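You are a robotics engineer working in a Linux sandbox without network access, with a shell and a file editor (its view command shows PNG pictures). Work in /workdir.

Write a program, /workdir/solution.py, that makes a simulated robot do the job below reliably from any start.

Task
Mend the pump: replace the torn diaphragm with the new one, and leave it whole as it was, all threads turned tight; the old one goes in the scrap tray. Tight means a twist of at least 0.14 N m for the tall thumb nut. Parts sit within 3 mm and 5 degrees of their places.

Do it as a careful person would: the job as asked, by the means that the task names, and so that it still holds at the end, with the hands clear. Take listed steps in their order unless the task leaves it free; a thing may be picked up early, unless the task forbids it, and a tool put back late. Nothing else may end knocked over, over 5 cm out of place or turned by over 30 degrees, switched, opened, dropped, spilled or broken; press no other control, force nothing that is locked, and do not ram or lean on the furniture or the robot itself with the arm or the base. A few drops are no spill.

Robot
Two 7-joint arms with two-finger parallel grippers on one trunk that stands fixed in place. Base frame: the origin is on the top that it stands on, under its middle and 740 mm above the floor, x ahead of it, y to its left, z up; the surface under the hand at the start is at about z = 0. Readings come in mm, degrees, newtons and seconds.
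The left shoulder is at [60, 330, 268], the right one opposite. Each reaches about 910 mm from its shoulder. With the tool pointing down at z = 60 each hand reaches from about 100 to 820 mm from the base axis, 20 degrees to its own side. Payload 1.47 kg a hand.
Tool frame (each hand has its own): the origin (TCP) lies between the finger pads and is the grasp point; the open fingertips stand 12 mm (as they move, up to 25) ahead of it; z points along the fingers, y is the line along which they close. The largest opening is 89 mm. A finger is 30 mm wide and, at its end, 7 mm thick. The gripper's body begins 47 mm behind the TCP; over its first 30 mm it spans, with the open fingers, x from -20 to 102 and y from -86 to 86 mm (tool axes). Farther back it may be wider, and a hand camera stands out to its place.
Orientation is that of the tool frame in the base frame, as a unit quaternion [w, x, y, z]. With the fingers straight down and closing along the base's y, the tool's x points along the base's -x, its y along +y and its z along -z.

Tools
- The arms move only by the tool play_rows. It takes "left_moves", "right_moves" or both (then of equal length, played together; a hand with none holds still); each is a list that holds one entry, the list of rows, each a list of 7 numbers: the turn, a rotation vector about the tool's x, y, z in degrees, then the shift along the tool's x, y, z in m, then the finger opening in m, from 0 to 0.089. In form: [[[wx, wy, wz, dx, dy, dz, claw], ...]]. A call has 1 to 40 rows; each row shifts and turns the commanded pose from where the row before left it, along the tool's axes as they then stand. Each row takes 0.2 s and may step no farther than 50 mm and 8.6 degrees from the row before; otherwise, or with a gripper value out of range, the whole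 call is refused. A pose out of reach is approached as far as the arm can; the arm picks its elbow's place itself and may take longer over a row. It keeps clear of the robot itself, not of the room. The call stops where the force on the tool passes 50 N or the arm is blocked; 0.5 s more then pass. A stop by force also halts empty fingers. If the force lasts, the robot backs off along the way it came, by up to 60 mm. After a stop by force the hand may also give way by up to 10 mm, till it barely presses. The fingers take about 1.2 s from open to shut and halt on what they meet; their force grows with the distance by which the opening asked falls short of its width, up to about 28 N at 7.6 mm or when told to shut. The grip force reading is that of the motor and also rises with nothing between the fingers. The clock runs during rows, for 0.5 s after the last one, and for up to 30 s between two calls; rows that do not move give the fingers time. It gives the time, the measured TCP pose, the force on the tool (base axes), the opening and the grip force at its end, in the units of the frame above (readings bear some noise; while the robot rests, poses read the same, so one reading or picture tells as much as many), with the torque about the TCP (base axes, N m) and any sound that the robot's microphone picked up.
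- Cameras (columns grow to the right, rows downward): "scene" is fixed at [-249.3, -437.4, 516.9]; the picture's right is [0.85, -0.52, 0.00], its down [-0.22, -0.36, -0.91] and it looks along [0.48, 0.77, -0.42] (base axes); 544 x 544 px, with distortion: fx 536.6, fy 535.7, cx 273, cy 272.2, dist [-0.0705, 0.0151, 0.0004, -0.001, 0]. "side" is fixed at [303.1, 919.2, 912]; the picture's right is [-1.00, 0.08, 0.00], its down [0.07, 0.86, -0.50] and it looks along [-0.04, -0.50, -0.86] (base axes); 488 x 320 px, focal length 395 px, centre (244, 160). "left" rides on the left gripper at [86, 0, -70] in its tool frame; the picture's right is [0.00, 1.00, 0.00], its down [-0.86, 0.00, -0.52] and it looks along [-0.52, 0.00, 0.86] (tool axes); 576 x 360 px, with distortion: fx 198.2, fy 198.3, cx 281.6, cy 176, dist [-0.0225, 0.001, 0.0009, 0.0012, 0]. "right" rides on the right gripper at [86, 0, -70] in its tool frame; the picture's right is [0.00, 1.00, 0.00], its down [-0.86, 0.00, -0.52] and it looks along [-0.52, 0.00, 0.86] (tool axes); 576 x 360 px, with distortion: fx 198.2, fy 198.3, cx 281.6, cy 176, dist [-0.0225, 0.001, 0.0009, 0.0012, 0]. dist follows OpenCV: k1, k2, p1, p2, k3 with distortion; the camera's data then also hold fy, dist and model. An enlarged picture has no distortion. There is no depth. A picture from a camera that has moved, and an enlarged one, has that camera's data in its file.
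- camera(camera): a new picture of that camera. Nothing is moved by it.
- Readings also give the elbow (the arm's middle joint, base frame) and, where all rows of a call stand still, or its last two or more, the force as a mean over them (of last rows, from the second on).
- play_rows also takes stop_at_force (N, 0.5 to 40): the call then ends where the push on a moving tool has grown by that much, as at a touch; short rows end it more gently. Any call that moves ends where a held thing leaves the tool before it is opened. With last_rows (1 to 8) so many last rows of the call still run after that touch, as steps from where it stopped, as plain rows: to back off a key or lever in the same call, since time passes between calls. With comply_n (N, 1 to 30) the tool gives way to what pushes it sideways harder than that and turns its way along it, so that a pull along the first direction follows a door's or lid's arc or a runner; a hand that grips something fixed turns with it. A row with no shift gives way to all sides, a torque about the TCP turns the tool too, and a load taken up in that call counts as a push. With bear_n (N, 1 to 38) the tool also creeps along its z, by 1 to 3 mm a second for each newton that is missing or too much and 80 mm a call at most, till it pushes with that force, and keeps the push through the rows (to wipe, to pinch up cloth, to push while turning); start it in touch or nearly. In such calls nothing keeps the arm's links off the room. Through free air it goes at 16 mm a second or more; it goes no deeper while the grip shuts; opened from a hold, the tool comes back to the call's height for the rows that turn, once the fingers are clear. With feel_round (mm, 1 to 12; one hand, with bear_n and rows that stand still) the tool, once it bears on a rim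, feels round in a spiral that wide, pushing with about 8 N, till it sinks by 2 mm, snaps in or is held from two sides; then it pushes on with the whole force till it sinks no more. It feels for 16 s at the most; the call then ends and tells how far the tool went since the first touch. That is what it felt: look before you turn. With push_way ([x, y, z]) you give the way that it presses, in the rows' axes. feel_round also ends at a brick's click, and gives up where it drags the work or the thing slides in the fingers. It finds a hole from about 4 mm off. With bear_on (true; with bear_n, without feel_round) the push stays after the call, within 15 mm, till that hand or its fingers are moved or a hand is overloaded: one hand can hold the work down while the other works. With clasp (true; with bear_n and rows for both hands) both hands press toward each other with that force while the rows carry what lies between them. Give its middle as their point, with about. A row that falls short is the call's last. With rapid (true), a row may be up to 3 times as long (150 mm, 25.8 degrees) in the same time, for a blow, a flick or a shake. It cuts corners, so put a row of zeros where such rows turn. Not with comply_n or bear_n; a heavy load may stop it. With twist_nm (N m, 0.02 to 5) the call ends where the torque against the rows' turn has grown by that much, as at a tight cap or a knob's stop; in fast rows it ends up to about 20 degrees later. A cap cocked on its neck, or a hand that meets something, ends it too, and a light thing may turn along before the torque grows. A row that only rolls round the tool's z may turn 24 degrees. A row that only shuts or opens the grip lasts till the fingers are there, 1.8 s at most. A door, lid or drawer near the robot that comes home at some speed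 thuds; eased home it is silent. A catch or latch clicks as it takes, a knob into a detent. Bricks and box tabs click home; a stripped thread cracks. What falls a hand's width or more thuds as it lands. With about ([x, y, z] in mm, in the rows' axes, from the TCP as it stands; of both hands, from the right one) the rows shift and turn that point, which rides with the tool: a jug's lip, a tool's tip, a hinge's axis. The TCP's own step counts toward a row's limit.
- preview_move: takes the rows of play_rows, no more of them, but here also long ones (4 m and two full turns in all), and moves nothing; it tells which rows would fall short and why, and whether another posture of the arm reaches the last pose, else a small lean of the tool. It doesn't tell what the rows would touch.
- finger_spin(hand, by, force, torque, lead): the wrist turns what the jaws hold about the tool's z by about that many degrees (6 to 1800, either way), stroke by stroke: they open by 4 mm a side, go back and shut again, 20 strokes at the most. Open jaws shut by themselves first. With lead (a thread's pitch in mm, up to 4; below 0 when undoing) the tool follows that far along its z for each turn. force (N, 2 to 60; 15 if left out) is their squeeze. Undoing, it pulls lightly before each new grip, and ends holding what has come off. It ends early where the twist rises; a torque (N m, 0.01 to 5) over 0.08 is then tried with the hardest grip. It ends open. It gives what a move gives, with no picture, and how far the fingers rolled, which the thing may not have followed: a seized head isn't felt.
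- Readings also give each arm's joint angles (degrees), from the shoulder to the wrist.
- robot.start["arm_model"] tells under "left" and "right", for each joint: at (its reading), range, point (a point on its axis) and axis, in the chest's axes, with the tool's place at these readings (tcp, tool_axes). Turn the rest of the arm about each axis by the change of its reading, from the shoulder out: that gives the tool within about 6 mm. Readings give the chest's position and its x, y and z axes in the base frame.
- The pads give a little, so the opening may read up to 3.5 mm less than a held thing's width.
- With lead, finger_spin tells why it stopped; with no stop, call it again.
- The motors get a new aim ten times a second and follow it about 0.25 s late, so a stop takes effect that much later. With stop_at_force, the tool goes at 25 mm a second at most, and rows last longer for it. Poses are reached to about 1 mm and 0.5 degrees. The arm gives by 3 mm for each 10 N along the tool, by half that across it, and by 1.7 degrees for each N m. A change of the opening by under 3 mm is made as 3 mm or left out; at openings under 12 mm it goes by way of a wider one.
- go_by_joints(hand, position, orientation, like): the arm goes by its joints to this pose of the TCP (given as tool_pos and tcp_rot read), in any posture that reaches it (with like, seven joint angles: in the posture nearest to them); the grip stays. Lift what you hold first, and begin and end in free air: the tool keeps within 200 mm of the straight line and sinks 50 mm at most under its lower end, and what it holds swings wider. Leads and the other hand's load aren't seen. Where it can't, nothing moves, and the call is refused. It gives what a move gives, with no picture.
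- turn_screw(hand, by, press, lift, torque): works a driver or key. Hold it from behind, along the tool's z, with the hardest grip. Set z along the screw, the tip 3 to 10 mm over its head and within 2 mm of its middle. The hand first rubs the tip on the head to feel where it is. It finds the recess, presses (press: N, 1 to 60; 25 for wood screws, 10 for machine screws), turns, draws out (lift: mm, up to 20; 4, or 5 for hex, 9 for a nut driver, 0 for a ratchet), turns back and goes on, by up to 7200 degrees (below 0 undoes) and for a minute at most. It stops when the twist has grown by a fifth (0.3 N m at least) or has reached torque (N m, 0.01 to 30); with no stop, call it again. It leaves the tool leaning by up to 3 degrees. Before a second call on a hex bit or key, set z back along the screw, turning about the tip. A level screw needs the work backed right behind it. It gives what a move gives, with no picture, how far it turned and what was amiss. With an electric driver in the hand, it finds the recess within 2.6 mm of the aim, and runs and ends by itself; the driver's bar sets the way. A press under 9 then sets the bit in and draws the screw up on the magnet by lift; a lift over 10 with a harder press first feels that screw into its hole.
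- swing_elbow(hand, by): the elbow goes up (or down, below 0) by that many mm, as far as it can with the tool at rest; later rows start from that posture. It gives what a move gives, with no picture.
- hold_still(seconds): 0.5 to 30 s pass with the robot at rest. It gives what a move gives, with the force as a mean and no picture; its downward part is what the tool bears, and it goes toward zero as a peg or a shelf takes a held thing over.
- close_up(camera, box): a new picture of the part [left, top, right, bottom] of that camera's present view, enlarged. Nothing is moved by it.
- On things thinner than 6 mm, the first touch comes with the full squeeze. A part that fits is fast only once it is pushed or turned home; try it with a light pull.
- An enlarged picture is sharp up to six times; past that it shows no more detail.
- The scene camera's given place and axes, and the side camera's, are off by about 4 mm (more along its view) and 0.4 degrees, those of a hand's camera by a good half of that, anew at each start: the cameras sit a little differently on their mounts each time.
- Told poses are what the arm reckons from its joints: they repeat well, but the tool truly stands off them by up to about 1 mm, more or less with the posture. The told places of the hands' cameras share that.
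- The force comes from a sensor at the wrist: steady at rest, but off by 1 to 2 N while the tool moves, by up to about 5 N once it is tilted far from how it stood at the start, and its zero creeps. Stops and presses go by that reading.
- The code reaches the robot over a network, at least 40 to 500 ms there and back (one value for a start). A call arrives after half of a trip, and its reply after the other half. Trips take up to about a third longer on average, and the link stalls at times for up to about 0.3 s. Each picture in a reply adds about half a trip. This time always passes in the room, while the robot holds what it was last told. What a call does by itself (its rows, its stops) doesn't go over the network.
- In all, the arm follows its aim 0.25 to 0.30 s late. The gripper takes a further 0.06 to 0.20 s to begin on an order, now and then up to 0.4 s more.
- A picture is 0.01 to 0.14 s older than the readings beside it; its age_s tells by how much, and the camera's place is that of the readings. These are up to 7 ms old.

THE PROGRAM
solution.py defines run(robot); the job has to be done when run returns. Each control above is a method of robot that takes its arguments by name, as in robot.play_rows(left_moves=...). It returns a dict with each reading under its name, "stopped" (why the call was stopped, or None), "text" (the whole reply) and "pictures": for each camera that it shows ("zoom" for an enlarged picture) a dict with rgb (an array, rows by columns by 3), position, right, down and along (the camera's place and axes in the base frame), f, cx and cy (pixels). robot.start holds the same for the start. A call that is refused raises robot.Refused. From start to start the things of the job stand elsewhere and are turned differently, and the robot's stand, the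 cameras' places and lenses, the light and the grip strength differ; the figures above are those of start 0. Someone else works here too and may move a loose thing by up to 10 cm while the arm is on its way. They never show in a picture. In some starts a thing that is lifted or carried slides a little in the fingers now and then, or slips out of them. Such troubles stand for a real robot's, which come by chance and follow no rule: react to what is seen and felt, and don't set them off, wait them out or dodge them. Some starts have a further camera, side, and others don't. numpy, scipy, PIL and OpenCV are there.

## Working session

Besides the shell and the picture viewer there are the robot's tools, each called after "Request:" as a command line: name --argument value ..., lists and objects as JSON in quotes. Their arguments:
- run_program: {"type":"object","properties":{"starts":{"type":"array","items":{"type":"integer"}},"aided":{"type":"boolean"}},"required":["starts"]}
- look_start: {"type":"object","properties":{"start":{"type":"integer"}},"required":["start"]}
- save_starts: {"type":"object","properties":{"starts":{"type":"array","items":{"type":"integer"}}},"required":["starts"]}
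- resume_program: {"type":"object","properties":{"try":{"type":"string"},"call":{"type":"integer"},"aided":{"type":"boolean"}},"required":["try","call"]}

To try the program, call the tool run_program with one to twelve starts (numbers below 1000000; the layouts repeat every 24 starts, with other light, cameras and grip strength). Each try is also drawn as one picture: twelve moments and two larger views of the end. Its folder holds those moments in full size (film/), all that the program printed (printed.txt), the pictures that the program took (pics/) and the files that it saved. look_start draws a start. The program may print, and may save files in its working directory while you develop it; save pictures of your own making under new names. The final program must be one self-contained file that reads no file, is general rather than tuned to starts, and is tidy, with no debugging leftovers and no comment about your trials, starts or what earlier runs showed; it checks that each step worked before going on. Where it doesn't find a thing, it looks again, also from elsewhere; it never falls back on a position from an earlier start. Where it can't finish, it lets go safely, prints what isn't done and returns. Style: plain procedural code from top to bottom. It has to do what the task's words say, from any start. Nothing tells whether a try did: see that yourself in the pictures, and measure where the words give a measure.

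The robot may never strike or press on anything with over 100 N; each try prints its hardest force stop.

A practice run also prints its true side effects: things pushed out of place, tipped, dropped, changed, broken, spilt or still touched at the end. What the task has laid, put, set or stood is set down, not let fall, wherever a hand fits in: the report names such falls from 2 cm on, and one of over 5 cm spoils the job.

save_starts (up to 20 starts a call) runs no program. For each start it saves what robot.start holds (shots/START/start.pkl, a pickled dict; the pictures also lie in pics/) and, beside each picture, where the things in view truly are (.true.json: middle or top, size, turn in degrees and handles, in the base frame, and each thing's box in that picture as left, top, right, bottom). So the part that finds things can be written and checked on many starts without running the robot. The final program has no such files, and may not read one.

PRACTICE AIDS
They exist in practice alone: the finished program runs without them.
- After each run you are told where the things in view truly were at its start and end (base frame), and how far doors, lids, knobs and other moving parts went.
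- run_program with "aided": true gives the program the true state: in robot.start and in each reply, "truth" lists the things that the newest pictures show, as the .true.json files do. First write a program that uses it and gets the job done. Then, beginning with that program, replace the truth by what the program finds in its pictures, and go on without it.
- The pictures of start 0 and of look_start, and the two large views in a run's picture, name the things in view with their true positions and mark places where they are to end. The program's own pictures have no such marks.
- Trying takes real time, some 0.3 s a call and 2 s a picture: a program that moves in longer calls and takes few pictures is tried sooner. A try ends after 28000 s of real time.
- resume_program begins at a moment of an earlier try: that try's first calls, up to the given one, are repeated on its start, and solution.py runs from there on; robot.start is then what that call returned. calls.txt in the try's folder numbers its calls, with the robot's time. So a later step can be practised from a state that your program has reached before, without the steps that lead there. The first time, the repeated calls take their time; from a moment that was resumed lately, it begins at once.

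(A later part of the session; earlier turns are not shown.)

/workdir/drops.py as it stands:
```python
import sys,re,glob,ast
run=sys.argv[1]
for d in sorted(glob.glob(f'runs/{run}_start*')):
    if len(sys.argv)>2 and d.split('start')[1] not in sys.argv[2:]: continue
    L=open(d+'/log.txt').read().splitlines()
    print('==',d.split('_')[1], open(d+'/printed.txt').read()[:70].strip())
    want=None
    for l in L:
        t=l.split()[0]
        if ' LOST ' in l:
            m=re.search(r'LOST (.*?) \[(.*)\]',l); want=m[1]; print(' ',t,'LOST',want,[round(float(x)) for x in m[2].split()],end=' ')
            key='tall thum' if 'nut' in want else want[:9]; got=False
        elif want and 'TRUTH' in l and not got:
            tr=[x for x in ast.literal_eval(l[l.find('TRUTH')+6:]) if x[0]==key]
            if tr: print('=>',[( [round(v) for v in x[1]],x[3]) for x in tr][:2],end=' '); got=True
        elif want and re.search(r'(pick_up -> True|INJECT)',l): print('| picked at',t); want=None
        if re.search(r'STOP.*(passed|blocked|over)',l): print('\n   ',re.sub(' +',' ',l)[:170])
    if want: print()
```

Request:
run_program --starts '[1024,1025,1026,1027,1028,1029,1030,1031,1032,1033,1034,1035]' --aided true

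```text
start 1024: the program ran to its end; ended at 1081 s after 501 calls; force stops 0; side effects: none; picture: runs/024_start1024/film.png
truly, at the start (base frame, mm): vacuum pump middle [175.0, -153.0, 78.0], turned 106.0 degrees; new diaphragm middle [158.0, 155.0, 25.0], turned 108.0 degrees; valve plate middle [159.0, -95.0, 119.0], turned 106.0 degrees; pump head middle [157.0, -88.0, 139.0], turned 106.0 degrees; tall thumb nut middle [121.0, -105.0, 154.0], turned 106.0 degrees; tall thumb nut middle [184.0, -125.0, 154.0], turned 106.0 degrees; tall thumb nut middle [165.0, -56.0, 154.0], turned 106.0 degrees; scrap top [199.0, -583.0, 4.0], turned 92.0 degrees
truly, at the end (base frame, mm): vacuum pump middle [175.0, -153.0, 78.0], turned 106.0 degrees; new diaphragm middle [158.0, -94.0, 107.0], turned 95.0 degrees; valve plate middle [159.0, -95.0, 119.0], turned 105.0 degrees; pump head middle [156.0, -88.0, 139.0], turned 105.0 degrees; tall thumb nut middle [121.0, -105.0, 154.0], turned -7.0 degrees; tall thumb nut middle [184.0, -125.0, 154.0], turned -82.0 degrees; tall thumb nut middle [165.0, -56.0, 154.0], turned 22.0 degrees; torn diaphragm middle [195.0, -583.0, 11.0], turned -18.0 degrees; scrap top [199.0, -583.0, 4.0], turned 92.0 degrees; spares board middle [158.0, 155.0, 9.0], turned 108.0 degrees
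The pump is mended and the torn diaphragm lies in the scrap tray.

start 1025: the program ran to its end; ended at 851 s after 502 calls; force stops 0; side effects: none; picture: runs/024_start1025/film.png
truly, at the start (base frame, mm): vacuum pump middle [248.0, 274.0, 78.0], turned -113.0 degrees; new diaphragm middle [-122.0, 97.0, 25.0], turned -136.0 degrees; valve plate middle [225.0, 219.0, 119.0], turned -113.0 degrees; pump head middle [222.0, 212.0, 139.0], turned -113.0 degrees; tall thumb nut middle [261.0, 203.0, 154.0], turned -113.0 degrees; tall thumb nut middle [223.0, 258.0, 154.0], turned -113.0 degrees; tall thumb nut middle [196.0, 193.0, 154.0], turned -113.0 degrees; scrap top [395.0, 667.0, 4.0], turned -130.0 degrees; pump leaflet middle [501.0, 135.0, 133.0], turned -117.0 degrees; scrap tray middle [395.0, 667.0, 13.0], turned -130.0 degrees
truly, at the end (base frame, mm): vacuum pump middle [249.0, 274.0, 78.0], turned -113.0 degrees; new diaphragm middle [225.0, 218.0, 107.0], turned -48.0 degrees; valve plate middle [224.0, 218.0, 119.0], turned -114.0 degrees; pump head middle [221.0, 211.0, 139.0], turned -114.0 degrees; tall thumb nut middle [261.0, 203.0, 154.0], turned 152.0 degrees; tall thumb nut middle [185.0, -5.0, 13.0], turned 129.0 degrees; tall thumb nut middle [141.0, 51.0, 13.0], turned 73.0 degrees; torn diaphragm middle [393.0, 668.0, 11.0], turned -28.0 degrees; scrap top [395.0, 667.0, 4.0], turned -130.0 degrees; spares board middle [-122.0, 97.0, 9.0], turned -136.0 degrees; pump leaflet middle [501.0, 135.0, 133.0], turned -117.0 degrees
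Stopped: there is no place to put the second nut. Not done: fit the second nut, fit the third nut

start 1026: the program ran to its end; ended at 1598 s after 684 calls; force stops 0; side effects: none; picture: runs/024_start1026/film.png
truly, at the start (base frame, mm): vacuum pump middle [234.0, 285.0, 78.0], turned -135.0 degrees; new diaphragm middle [-181.0, 19.0, 25.0], turned -140.0 degrees; valve plate middle [192.0, 243.0, 119.0], turned -135.0 degrees; pump head middle [186.0, 238.0, 139.0], turned -135.0 degrees; tall thumb nut middle [219.0, 215.0, 154.0], turned -135.0 degrees; tall thumb nut middle [205.0, 279.0, 154.0], turned -135.0 degrees; tall thumb nut middle [155.0, 229.0, 154.0], turned -135.0 degrees; scrap top [279.0, 550.0, 4.0], turned -158.0 degrees; pump leaflet middle [378.0, 31.0, 133.0], turned -135.0 degrees; scrap tray middle [279.0, 550.0, 13.0], turned -158.0 degrees
truly, at the end (base frame, mm): vacuum pump middle [234.0, 285.0, 78.0], turned -135.0 degrees; new diaphragm middle [190.0, 243.0, 107.0], turned -36.0 degrees; valve plate middle [192.0, 243.0, 119.0], turned -135.0 degrees; pump head middle [186.0, 237.0, 139.0], turned -135.0 degrees; tall thumb nut middle [219.0, 215.0, 154.0], turned 174.0 degrees; tall thumb nut middle [204.0, 280.0, 154.0], turned -81.0 degrees; tall thumb nut middle [155.0, 229.0, 154.0], turned -38.0 degrees; torn diaphragm middle [278.0, 552.0, 11.0], turned -59.0 degrees; scrap top [279.0, 550.0, 4.0], turned -158.0 degrees; pump leaflet middle [378.0, 31.0, 133.0], turned -135.0 degrees; scrap tray middle [279.0, 550.0, 13.0], turned -158.0 degrees
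The pump is mended and the torn diaphragm lies in the scrap tray.

start 1027: the program ran to its end; ended at 1353 s after 721 calls; force stops 0; side effects: none; picture: runs/024_start1027/film.png
truly, at the start (base frame, mm): vacuum pump middle [126.0, 178.0, 78.0], turned -126.0 degrees; new diaphragm middle [-248.0, -5.0, 25.0], turned -149.0 degrees; valve plate middle [91.0, 130.0, 119.0], turned -126.0 degrees; pump head middle [86.0, 124.0, 139.0], turned -126.0 degrees; tall thumb nut middle [122.0, 107.0, 154.0], turned -126.0 degrees; tall thumb nut middle [98.0, 168.0, 154.0], turned -126.0 degrees; tall thumb nut middle [56.0, 111.0, 154.0], turned -126.0 degrees; scrap top [332.0, 511.0, 4.0], turned -155.0 degrees; pump leaflet middle [355.0, -10.0, 133.0], turned -139.0 degrees; scrap tray middle [332.0, 511.0, 13.0], turned -155.0 degrees
truly, at the end (base frame, mm): vacuum pump middle [126.0, 178.0, 78.0], turned -127.0 degrees; new diaphragm middle [91.0, 130.0, 107.0], turned -94.0 degrees; valve plate middle [91.0, 130.0, 119.0], turned -127.0 degrees; pump head middle [85.0, 125.0, 139.0], turned -127.0 degrees; tall thumb nut middle [122.0, 107.0, 154.0], turned -3.0 degrees; tall thumb nut middle [43.0, 197.0, 10.0], turned -168.0 degrees; tall thumb nut middle [56.0, 111.0, 154.0], turned 37.0 degrees; torn diaphragm middle [330.0, 514.0, 11.0], turned -11.0 degrees; scrap top [332.0, 511.0, 4.0], turned -155.0 degrees; pump leaflet middle [355.0, -10.0, 133.0], turned -139.0 degrees
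Stopped: the hand can't get at the second nut. Not done: fit the second nut

start 1028: the program ran to its end; ended at 2035 s after 1006 calls; force stops 0; side effects: none; picture: runs/024_start1028/film.png
truly, at the start (base frame, mm): vacuum pump middle [270.0, 272.0, 78.0], turned -171.0 degrees; new diaphragm middle [-244.0, 40.0, 25.0], turned -137.0 degrees; valve plate middle [211.0, 263.0, 119.0], turned -171.0 degrees; pump head middle [203.0, 261.0, 139.0], turned -171.0 degrees; tall thumb nut middle [217.0, 224.0, 154.0], turned -171.0 degrees; tall thumb nut middle [243.0, 285.0, 154.0], turned -171.0 degrees; tall thumb nut middle [173.0, 273.0, 154.0], turned -171.0 degrees; scrap top [315.0, 559.0, 4.0], turned -130.0 degrees; pump leaflet middle [337.0, -38.0, 133.0], turned -133.0 degrees; scrap tray middle [315.0, 559.0, 13.0], turned -130.0 degrees
truly, at the end (base frame, mm): vacuum pump middle [270.0, 273.0, 78.0], turned -171.0 degrees; new diaphragm middle [210.0, 264.0, 107.0], turned -14.0 degrees; valve plate middle [211.0, 263.0, 119.0], turned -171.0 degrees; pump head middle [204.0, 262.0, 139.0], turned -171.0 degrees; tall thumb nut middle [217.0, 224.0, 154.0], turned 20.0 degrees; tall thumb nut middle [332.0, 351.0, 10.0], turned 51.0 degrees; tall thumb nut middle [173.0, 274.0, 154.0], turned 104.0 degrees; torn diaphragm middle [315.0, 560.0, 11.0], turned -109.0 degrees; scrap top [315.0, 559.0, 4.0], turned -130.0 degrees; scrap tray middle [315.0, 559.0, 13.0], turned -130.0 degrees; pump leaflet middle [337.0, -38.0, 133.0], turned -133.0 degrees
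Stopped: the second nut isn't found. Not done: fit the second nut

start 1029: the program ran to its end; ended at 2267 s after 1365 calls; force stops 0; side effects: dp torn was dropped, not set down; picture: runs/024_start1029/film.png
truly, at the start (base frame, mm): vacuum pump middle [199.0, -86.0, 78.0], turned 159.0 degrees; new diaphragm middle [257.0, 187.0, 25.0], turned 113.0 degrees; valve plate middle [143.0, -64.0, 119.0], turned 159.0 degrees; pump head middle [136.0, -61.0, 139.0], turned 159.0 degrees; tall thumb nut middle [129.0, -100.0, 154.0], turned 159.0 degrees; tall thumb nut middle [182.0, -61.0, 154.0], turned 159.0 degrees; tall thumb nut middle [116.0, -35.0, 154.0], turned 159.0 degrees; scrap top [188.0, -613.0, 4.0], turned 113.0 degrees; spares board middle [257.0, 187.0, 9.0], turned 113.0 degrees
truly, at the end (base frame, mm): vacuum pump middle [198.0, -86.0, 78.0], turned 159.0 degrees; new diaphragm middle [143.0, -64.0, 107.0], turned 130.0 degrees; valve plate middle [142.0, -65.0, 119.0], turned 159.0 degrees; pump head middle [135.0, -62.0, 139.0], turned 159.0 degrees; tall thumb nut middle [128.0, -101.0, 154.0], turned 159.0 degrees; tall thumb nut middle [181.0, -62.0, 154.0], turned -53.0 degrees; tall thumb nut middle [115.0, -36.0, 160.0], turned -19.0 degrees; torn diaphragm middle [240.0, -451.0, 7.0], turned 95.0 degrees; scrap top [188.0, -613.0, 4.0], turned 113.0 degrees; spares board middle [257.0, 187.0, 9.0], turned 113.0 degrees
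Stopped: the hand can't get at the torn diaphragm. Not done: scrap the torn diaphragm, fit the third nut

start 1030: the program ran to its end; ended at 891 s after 383 calls; force stops 0; side effects: none; picture: runs/024_start1030/film.png
truly, at the start (base frame, mm): vacuum pump middle [199.0, 248.0, 78.0], turned -137.0 degrees; new diaphragm middle [-135.0, 115.0, 25.0], turned -139.0 degrees; valve plate middle [155.0, 207.0, 119.0], turned -137.0 degrees; pump head middle [149.0, 202.0, 139.0], turned -137.0 degrees; tall thumb nut middle [181.0, 179.0, 154.0], turned -137.0 degrees; tall thumb nut middle [169.0, 243.0, 154.0], turned -137.0 degrees; tall thumb nut middle [118.0, 195.0, 154.0], turned -137.0 degrees; scrap top [368.0, 618.0, 4.0], turned -114.0 degrees; pump leaflet middle [429.0, 81.0, 133.0], turned -128.0 degrees; scrap tray middle [368.0, 618.0, 13.0], turned -114.0 degrees
truly, at the end (base frame, mm): vacuum pump middle [199.0, 248.0, 78.0], turned -137.0 degrees; new diaphragm middle [-135.0, 115.0, 25.0], turned -139.0 degrees; valve plate middle [157.0, 206.0, 169.0], turned -137.0 degrees; pump head middle [398.0, 392.0, 18.0], turned -64.0 degrees; tall thumb nut middle [167.0, 95.0, 10.0], turned 38.0 degrees; tall thumb nut middle [251.0, 123.0, 13.0], turned 104.0 degrees; tall thumb nut middle [118.0, 36.0, 13.0], turned 83.0 degrees; torn diaphragm middle [155.0, 207.0, 107.0], turned -137.0 degrees; scrap top [368.0, 618.0, 4.0], turned -114.0 degrees; pump leaflet middle [429.0, 81.0, 133.0], turned -128.0 degrees; spares board middle [-135.0, 115.0, 9.0], turned -139.0 degrees
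Stopped: the pump isn't found. Not done: take off the valve plate, scrap the torn diaphragm, fit the new diaphragm, fit the valve plate, fit the pump head, fit the first nut, fit the second nut, fit the third nut

start 1031: the program ran to its end; ended at 2218 s after 1124 calls; force stops 0; side effects: none; picture: runs/024_start1031/film.png
truly, at the start (base frame, mm): vacuum pump middle [272.0, 369.0, 78.0], turned 173.0 degrees; new diaphragm middle [-132.0, 115.0, 25.0], turned -120.0 degrees; valve plate middle [213.0, 376.0, 119.0], turned 173.0 degrees; pump head middle [205.0, 377.0, 139.0], turned 173.0 degrees; tall thumb nut middle [208.0, 338.0, 154.0], turned 173.0 degrees; tall thumb nut middle [250.0, 388.0, 154.0], turned 173.0 degrees; tall thumb nut middle [180.0, 397.0, 154.0], turned 173.0 degrees; scrap top [457.0, 613.0, 4.0], turned -154.0 degrees; pump leaflet middle [447.0, 103.0, 133.0], turned -147.0 degrees
truly, at the end (base frame, mm): vacuum pump middle [272.0, 368.0, 78.0], turned 173.0 degrees; new diaphragm middle [213.0, 375.0, 107.0], turned 22.0 degrees; valve plate middle [212.0, 376.0, 119.0], turned 173.0 degrees; pump head middle [205.0, 377.0, 139.0], turned 172.0 degrees; tall thumb nut middle [295.0, 446.0, 10.0], turned 82.0 degrees; tall thumb nut middle [250.0, 388.0, 154.0], turned -55.0 degrees; tall thumb nut middle [180.0, 396.0, 154.0], turned 11.0 degrees; torn diaphragm middle [456.0, 616.0, 11.0], turned -161.0 degrees; scrap top [457.0, 614.0, 4.0], turned -154.0 degrees
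Stopped: the hand can't get at the first nut. Not done: fit the first nut

start 1032: the program ran to its end; ended at 782 s after 402 calls; force stops 0; side effects: none; picture: runs/024_start1032/film.png
truly, at the start (base frame, mm): vacuum pump middle [319.0, 369.0, 78.0], turned 169.0 degrees; new diaphragm middle [-137.0, 89.0, 25.0], turned -129.0 degrees; valve plate middle [260.0, 380.0, 119.0], turned 169.0 degrees; pump head middle [253.0, 382.0, 139.0], turned 169.0 degrees; tall thumb nut middle [253.0, 342.0, 154.0], turned 169.0 degrees; tall thumb nut middle [298.0, 390.0, 154.0], turned 169.0 degrees; tall thumb nut middle [229.0, 403.0, 154.0], turned 169.0 degrees; scrap top [383.0, 601.0, 4.0], turned -113.0 degrees; pump leaflet middle [504.0, 170.0, 133.0], turned -138.0 degrees
truly, at the end (base frame, mm): vacuum pump middle [319.0, 369.0, 78.0], turned 169.0 degrees; new diaphragm middle [-137.0, 89.0, 25.0], turned -129.0 degrees; valve plate middle [276.0, 302.0, 49.0], turned 161.0 degrees; pump head middle [517.0, 487.0, 18.0], turned -176.0 degrees; tall thumb nut middle [309.0, 487.0, 13.0], turned -137.0 degrees; tall thumb nut middle [361.0, 244.0, 10.0], turned -33.0 degrees; tall thumb nut middle [261.0, 524.0, 13.0], turned -6.0 degrees; torn diaphragm middle [260.0, 380.0, 107.0], turned 169.0 degrees; scrap top [383.0, 601.0, 4.0], turned -113.0 degrees; scrap tray middle [383.0, 601.0, 13.0], turned -113.0 degrees; pump leaflet middle [504.0, 170.0, 133.0], turned -138.0 degrees
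Stopped: the valve plate isn't found. Not done: take off the valve plate, scrap the torn diaphragm, fit the new diaphragm, fit the valve plate, fit the pump head, fit the first nut, fit the second nut, fit the third nut

start 1033: the program ran to its end; ended at 1182 s after 558 calls; force stops 0; side effects: none; picture: runs/024_start1033/film.png
truly, at the start (base frame, mm): vacuum pump middle [178.0, 119.0, 78.0], turned -52.0 degrees; new diaphragm middle [85.0, -114.0, 25.0], turned -99.0 degrees; valve plate middle [215.0, 72.0, 119.0], turned -52.0 degrees; pump head middle [219.0, 66.0, 139.0], turned -52.0 degrees; tall thumb nut middle [246.0, 96.0, 154.0], turned -52.0 degrees; tall thumb nut middle [180.0, 90.0, 154.0], turned -52.0 degrees; tall thumb nut middle [223.0, 34.0, 154.0], turned -52.0 degrees; pump leaflet middle [456.0, 374.0, 133.0], turned -105.0 degrees; scrap tray middle [108.0, 563.0, 13.0], turned -115.0 degrees
truly, at the end (base frame, mm): vacuum pump middle [178.0, 120.0, 78.0], turned -52.0 degrees; new diaphragm middle [216.0, 73.0, 107.0], turned -59.0 degrees; valve plate middle [215.0, 72.0, 119.0], turned -52.0 degrees; pump head middle [220.0, 66.0, 139.0], turned -52.0 degrees; tall thumb nut middle [246.0, 96.0, 154.0], turned 143.0 degrees; tall thumb nut middle [180.0, 90.0, 154.0], turned 147.0 degrees; tall thumb nut middle [224.0, 34.0, 154.0], turned 88.0 degrees; torn diaphragm middle [107.0, 566.0, 11.0], turned 80.0 degrees; scrap top [108.0, 563.0, 4.0], turned -115.0 degrees; spares board middle [86.0, -114.0, 9.0], turned -99.0 degrees
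The pump is mended and the torn diaphragm lies in the scrap tray.

start 1034: the program ran to its end; ended at 1660 s after 948 calls; force stops 0; side effects: none; picture: runs/024_start1034/film.png
truly, at the start (base frame, mm): vacuum pump middle [233.0, 275.0, 78.0], turned 66.0 degrees; new diaphragm middle [283.0, 522.0, 25.0], turned 99.0 degrees; valve plate middle [257.0, 329.0, 119.0], turned 66.0 degrees; pump head middle [260.0, 336.0, 139.0], turned 66.0 degrees; tall thumb nut middle [222.0, 345.0, 154.0], turned 66.0 degrees; tall thumb nut middle [258.0, 290.0, 154.0], turned 66.0 degrees; tall thumb nut middle [287.0, 355.0, 154.0], turned 66.0 degrees; scrap top [302.0, -192.0, 4.0], turned 80.0 degrees; spares board middle [283.0, 522.0, 9.0], turned 99.0 degrees; scrap tray middle [302.0, -192.0, 13.0], turned 80.0 degrees
truly, at the end (base frame, mm): vacuum pump middle [233.0, 275.0, 78.0], turned 66.0 degrees; new diaphragm middle [258.0, 330.0, 107.0], turned 46.0 degrees; valve plate middle [287.0, 547.0, 32.0], turned -118.0 degrees; pump head middle [195.0, 29.0, 18.0], turned 7.0 degrees; tall thumb nut middle [308.0, 172.0, 13.0], turned -75.0 degrees; tall thumb nut middle [267.0, 193.0, 17.0], turned -110.0 degrees; tall thumb nut middle [333.0, 286.0, 10.0], turned 40.0 degrees; torn diaphragm middle [300.0, -194.0, 11.0], turned 8.0 degrees; scrap top [302.0, -192.0, 4.0], turned 80.0 degrees; spares board middle [283.0, 522.0, 9.0], turned 99.0 degrees
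Stopped: the valve plate isn't found. Not done: fit the valve plate, fit the pump head, fit the first nut, fit the second nut, fit the third nut

start 1035: the program ran to its end; ended at 2968 s after 1528 calls; force stops 1, the hardest at 50 N; side effects: none; picture: runs/024_start1035/film.png
truly, at the start (base frame, mm): vacuum pump middle [196.0, 204.0, 78.0], turned -177.0 degrees; new diaphragm middle [-137.0, 106.0, 25.0], turned -118.0 degrees; valve plate middle [136.0, 201.0, 119.0], turned -177.0 degrees; pump head middle [129.0, 201.0, 139.0], turned -177.0 degrees; tall thumb nut middle [138.0, 162.0, 154.0], turned -177.0 degrees; tall thumb nut middle [171.0, 219.0, 154.0], turned -177.0 degrees; tall thumb nut middle [100.0, 216.0, 154.0], turned -177.0 degrees; scrap top [429.0, 645.0, 4.0], turned -122.0 degrees; pump leaflet middle [428.0, 41.0, 133.0], turned -139.0 degrees; scrap tray middle [429.0, 645.0, 13.0], turned -122.0 degrees
truly, at the end (base frame, mm): vacuum pump middle [196.0, 204.0, 78.0], turned -177.0 degrees; new diaphragm middle [137.0, 201.0, 107.0], turned -49.0 degrees; valve plate middle [137.0, 201.0, 119.0], turned -177.0 degrees; pump head middle [130.0, 200.0, 139.0], turned -177.0 degrees; tall thumb nut middle [158.0, 128.0, 13.0], turned 27.0 degrees; tall thumb nut middle [171.0, 219.0, 154.0], turned 11.0 degrees; tall thumb nut middle [129.0, 49.0, 10.0], turned 19.0 degrees; torn diaphragm middle [432.0, 646.0, 11.0], turned -79.0 degrees; scrap top [429.0, 645.0, 4.0], turned -122.0 degrees; spares board middle [-137.0, 106.0, 9.0], turned -118.0 degrees; pump leaflet middle [428.0, 41.0, 133.0], turned -139.0 degrees
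Stopped: the hand can't get at the first nut. Not done: fit the first nut, fit the third nut
```

```bash
cd /workdir; python3 drops.py 024 | cut -c1-140 | sed 's/  */ /g; s/, /,/g' | grep -v "^$" | head -70
```

```text
== start1024 The pump is mended and the torn diaphragm lies in the scrap tray.
 441.2 LOST pump head [30,-148,133] => [([6,-129,18],0)] | picked at 458.8
 571.3 LOST valve plate [15,134,71] => [([16,133,14],0)] | picked at 587.2
 625.1 LOST pump head [-47,-180,78] => [([-13,-143,18],0)] | picked at 644.1
 700.5 LOST first nut [214,22,56] => [([220,28,13],0)] | picked at 743.3
== start1025 Stopped: there is no place to put the second nut. Not done: fit the se
 404.8 LOST pump head [246,81,222] => [([222,37,24],7)] | picked at 419.7
 730.5 LOST second nut [200,45,58] => [([146,109,10],76)] | picked at 746.7
 755.8 LOST second nut [188,-16,54] => [([216,-15,10],76)] | picked at 772.3
 776.8 STOP row 16 (left hand): the arm was blocked (forearm on something outside); the com [178. 9.2 56.2] F [-0.6 0.5 -0.7] T 0.0 w 21
 778.3 STOP row 3 (left hand): the arm was blocked (forearm on something outside); the comm [178.4 9.8 55.5] F [-0.7 0.1 -0.9] T 0.05 w 
 781.3 STOP row 5 (left hand): the arm was blocked (hand on something outside); the command [179.4 8.7 50.1] F [-0.6 0.3 -0.8] T 0.03 w 
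== start1026 The pump is mended and the torn diaphragm lies in the scrap tray.
 213.6 LOST first nut [323,208,55] => [([284,209,10],76)] | picked at 311.5
 318.3 LOST second nut [346,231,56] => [([340,248,10],76)] | picked at 531.9
 575.4 LOST pump head [423,383,76] => [([408,356,18],0)] | picked at 596.6
 605.2 LOST valve plate [130,52,73] => [([129,51,14],0)] | picked at 628.9
== start1027 Stopped: the hand can't get at the second nut. Not done: fit the secon
 321.6 LOST second nut [36,167,212] => [([43,197,10],76)] | picked at 449.9
 721.7 LOST first nut [232,109,55] => [([233,108,13],0)] | picked at 738.2
== start1028 Stopped: the second nut isn't found. Not done: fit the second nut
 306.0 LOST second nut [307,342,213] => [([421,361,10],76)] | picked at 559.2
 590.6 LOST pump head [210,263,222] | picked at 609.5
 650.0 LOST valve plate [444,422,72] => [([441,423,14],0)] | picked at 667.7
 982.9 LOST second nut [317,326,214] => [([332,351,10],78)] | picked at 1234.7
== start1029 Stopped: the hand can't get at the torn diaphragm. Not done: scrap the
 245.5 LOST first nut [129,-100,231] => [([129,-100,160],0)] | picked at 466.3
 470.5 LOST first nut [166,-48,231] => [([116,-68,151],76)] | picked at 492.2
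 783.0 LOST torn diaphragm [144,-63,201] => [([143,-63,107],0)] | picked at 802.6
 808.0 LOST torn diaphragm [264,-180,202] => [([240,-451,7],180)] | picked at 1526.4
== start1030 Stopped: the pump isn't found. Not done: take off the valve plate,scr
 200.8 LOST first nut [156,71,56] => [([167,95,10],76)] | picked at 409.8
 631.3 LOST third nut [123,34,59] => [([118,36,13],0)] | picked at 653.8
 690.8 LOST valve plate [156,207,187] | picked at 717.2
 721.4 LOST valve plate [158,207,214] => [([157,206,169],0)] 
== start1031 Stopped: the hand can't get at the first nut. Not done: fit the first
 291.3 LOST first nut [211,340,200] => [([208,337,160],0)] | picked at 402.5
 407.6 LOST first nut [282,453,120] => [([295,446,10],76)] | picked at 522.1
 527.1 LOST second nut [273,474,56] => [([272,489,10],76)] | picked at 755.1
 757.5 LOST third nut [184,395,199] => [([180,397,160],0)] | picked at 868.9
== start1032 Stopped: the valve plate isn't found. Not done: take off the valve pla
 213.2 LOST first nut [253,340,198] => [([253,342,160],0)] | picked at 288.8
 401.0 LOST second nut [390,336,213] => [([361,244,10],76)] | picked at 497.6
 561.2 LOST valve plate [275,259,247] => [([276,302,49],69)] 
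== start1033 The pump is mended and the torn diaphragm lies in the scrap tray.
 316.0 LOST second nut [276,-4,231] => [([369,-40,13],180)] | picked at 436.9
 472.0 LOST pump head [323,-179,76] => [([311,-158,18],0)] | picked at 490.2
 537.0 LOST torn diaphragm [194,517,89] => [([188,514,7],0)] | picked at 553.4
 628.1 LOST valve plate [323,13,216] => [([316,8,14],0)] | picked at 676.2
 850.6 STOP row 7 (left hand): the arm was blocked (forearm on something outside); the comm [ 204.4 -130.2 34.9] F [-1.7 0.2 0. ] T 0.18
 884.1 STOP row 7 (left hand): the arm was blocked (forearm on something outside); the comm [ 204.2 -129.6 38.2] F [-1.6 0. 0.1] T 0.18 
 912.4 LOST second nut [210,-46,64] => [([210,-72,13],0)] | picked at 962.8
== start1034 Stopped: the valve plate isn't found. Not done: fit the valve plate,f
 186.6 LOST first nut [225,344,206] => [([222,345,160],0)] | picked at 259.9
 369.8 LOST second nut [290,170,141] => [([308,172,13],0),([267,194,17],144)] | picked at 749.8
 755.6 LOST third nut [320,215,111] => [([333,286,10],76)] | picked at 799.0
 947.0 LOST valve plate [145,603,95] => [([138,609,14],0)] | picked at 961.6
 970.3 LOST valve plate [269,371,215] => [([287,547,32],180)] 
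== start1035 Stopped: the hand can't get at the first nut. Not done: fit the first
 225.8 LOST first nut [176,90,181] => [([158,128,13],180)] | picked at 361.6
 366.8 LOST second nut [148,65,214] => [([150,67,13],0)] | picked at 583.1
 587.8 LOST third nut [105,214,231] => [([112,228,151],77)] | picked at 617.1
 629.7 LOST third nut [204,48,57] => [([204,54,10],76)] | picked at 650.5
 2341.8 STOP row 10 (left hand): the force on the tool passed its limit at 50 N (the reading [131.8 46.3 27.5] F [0.3 0.2 0.8] T 0.0 w 21
```

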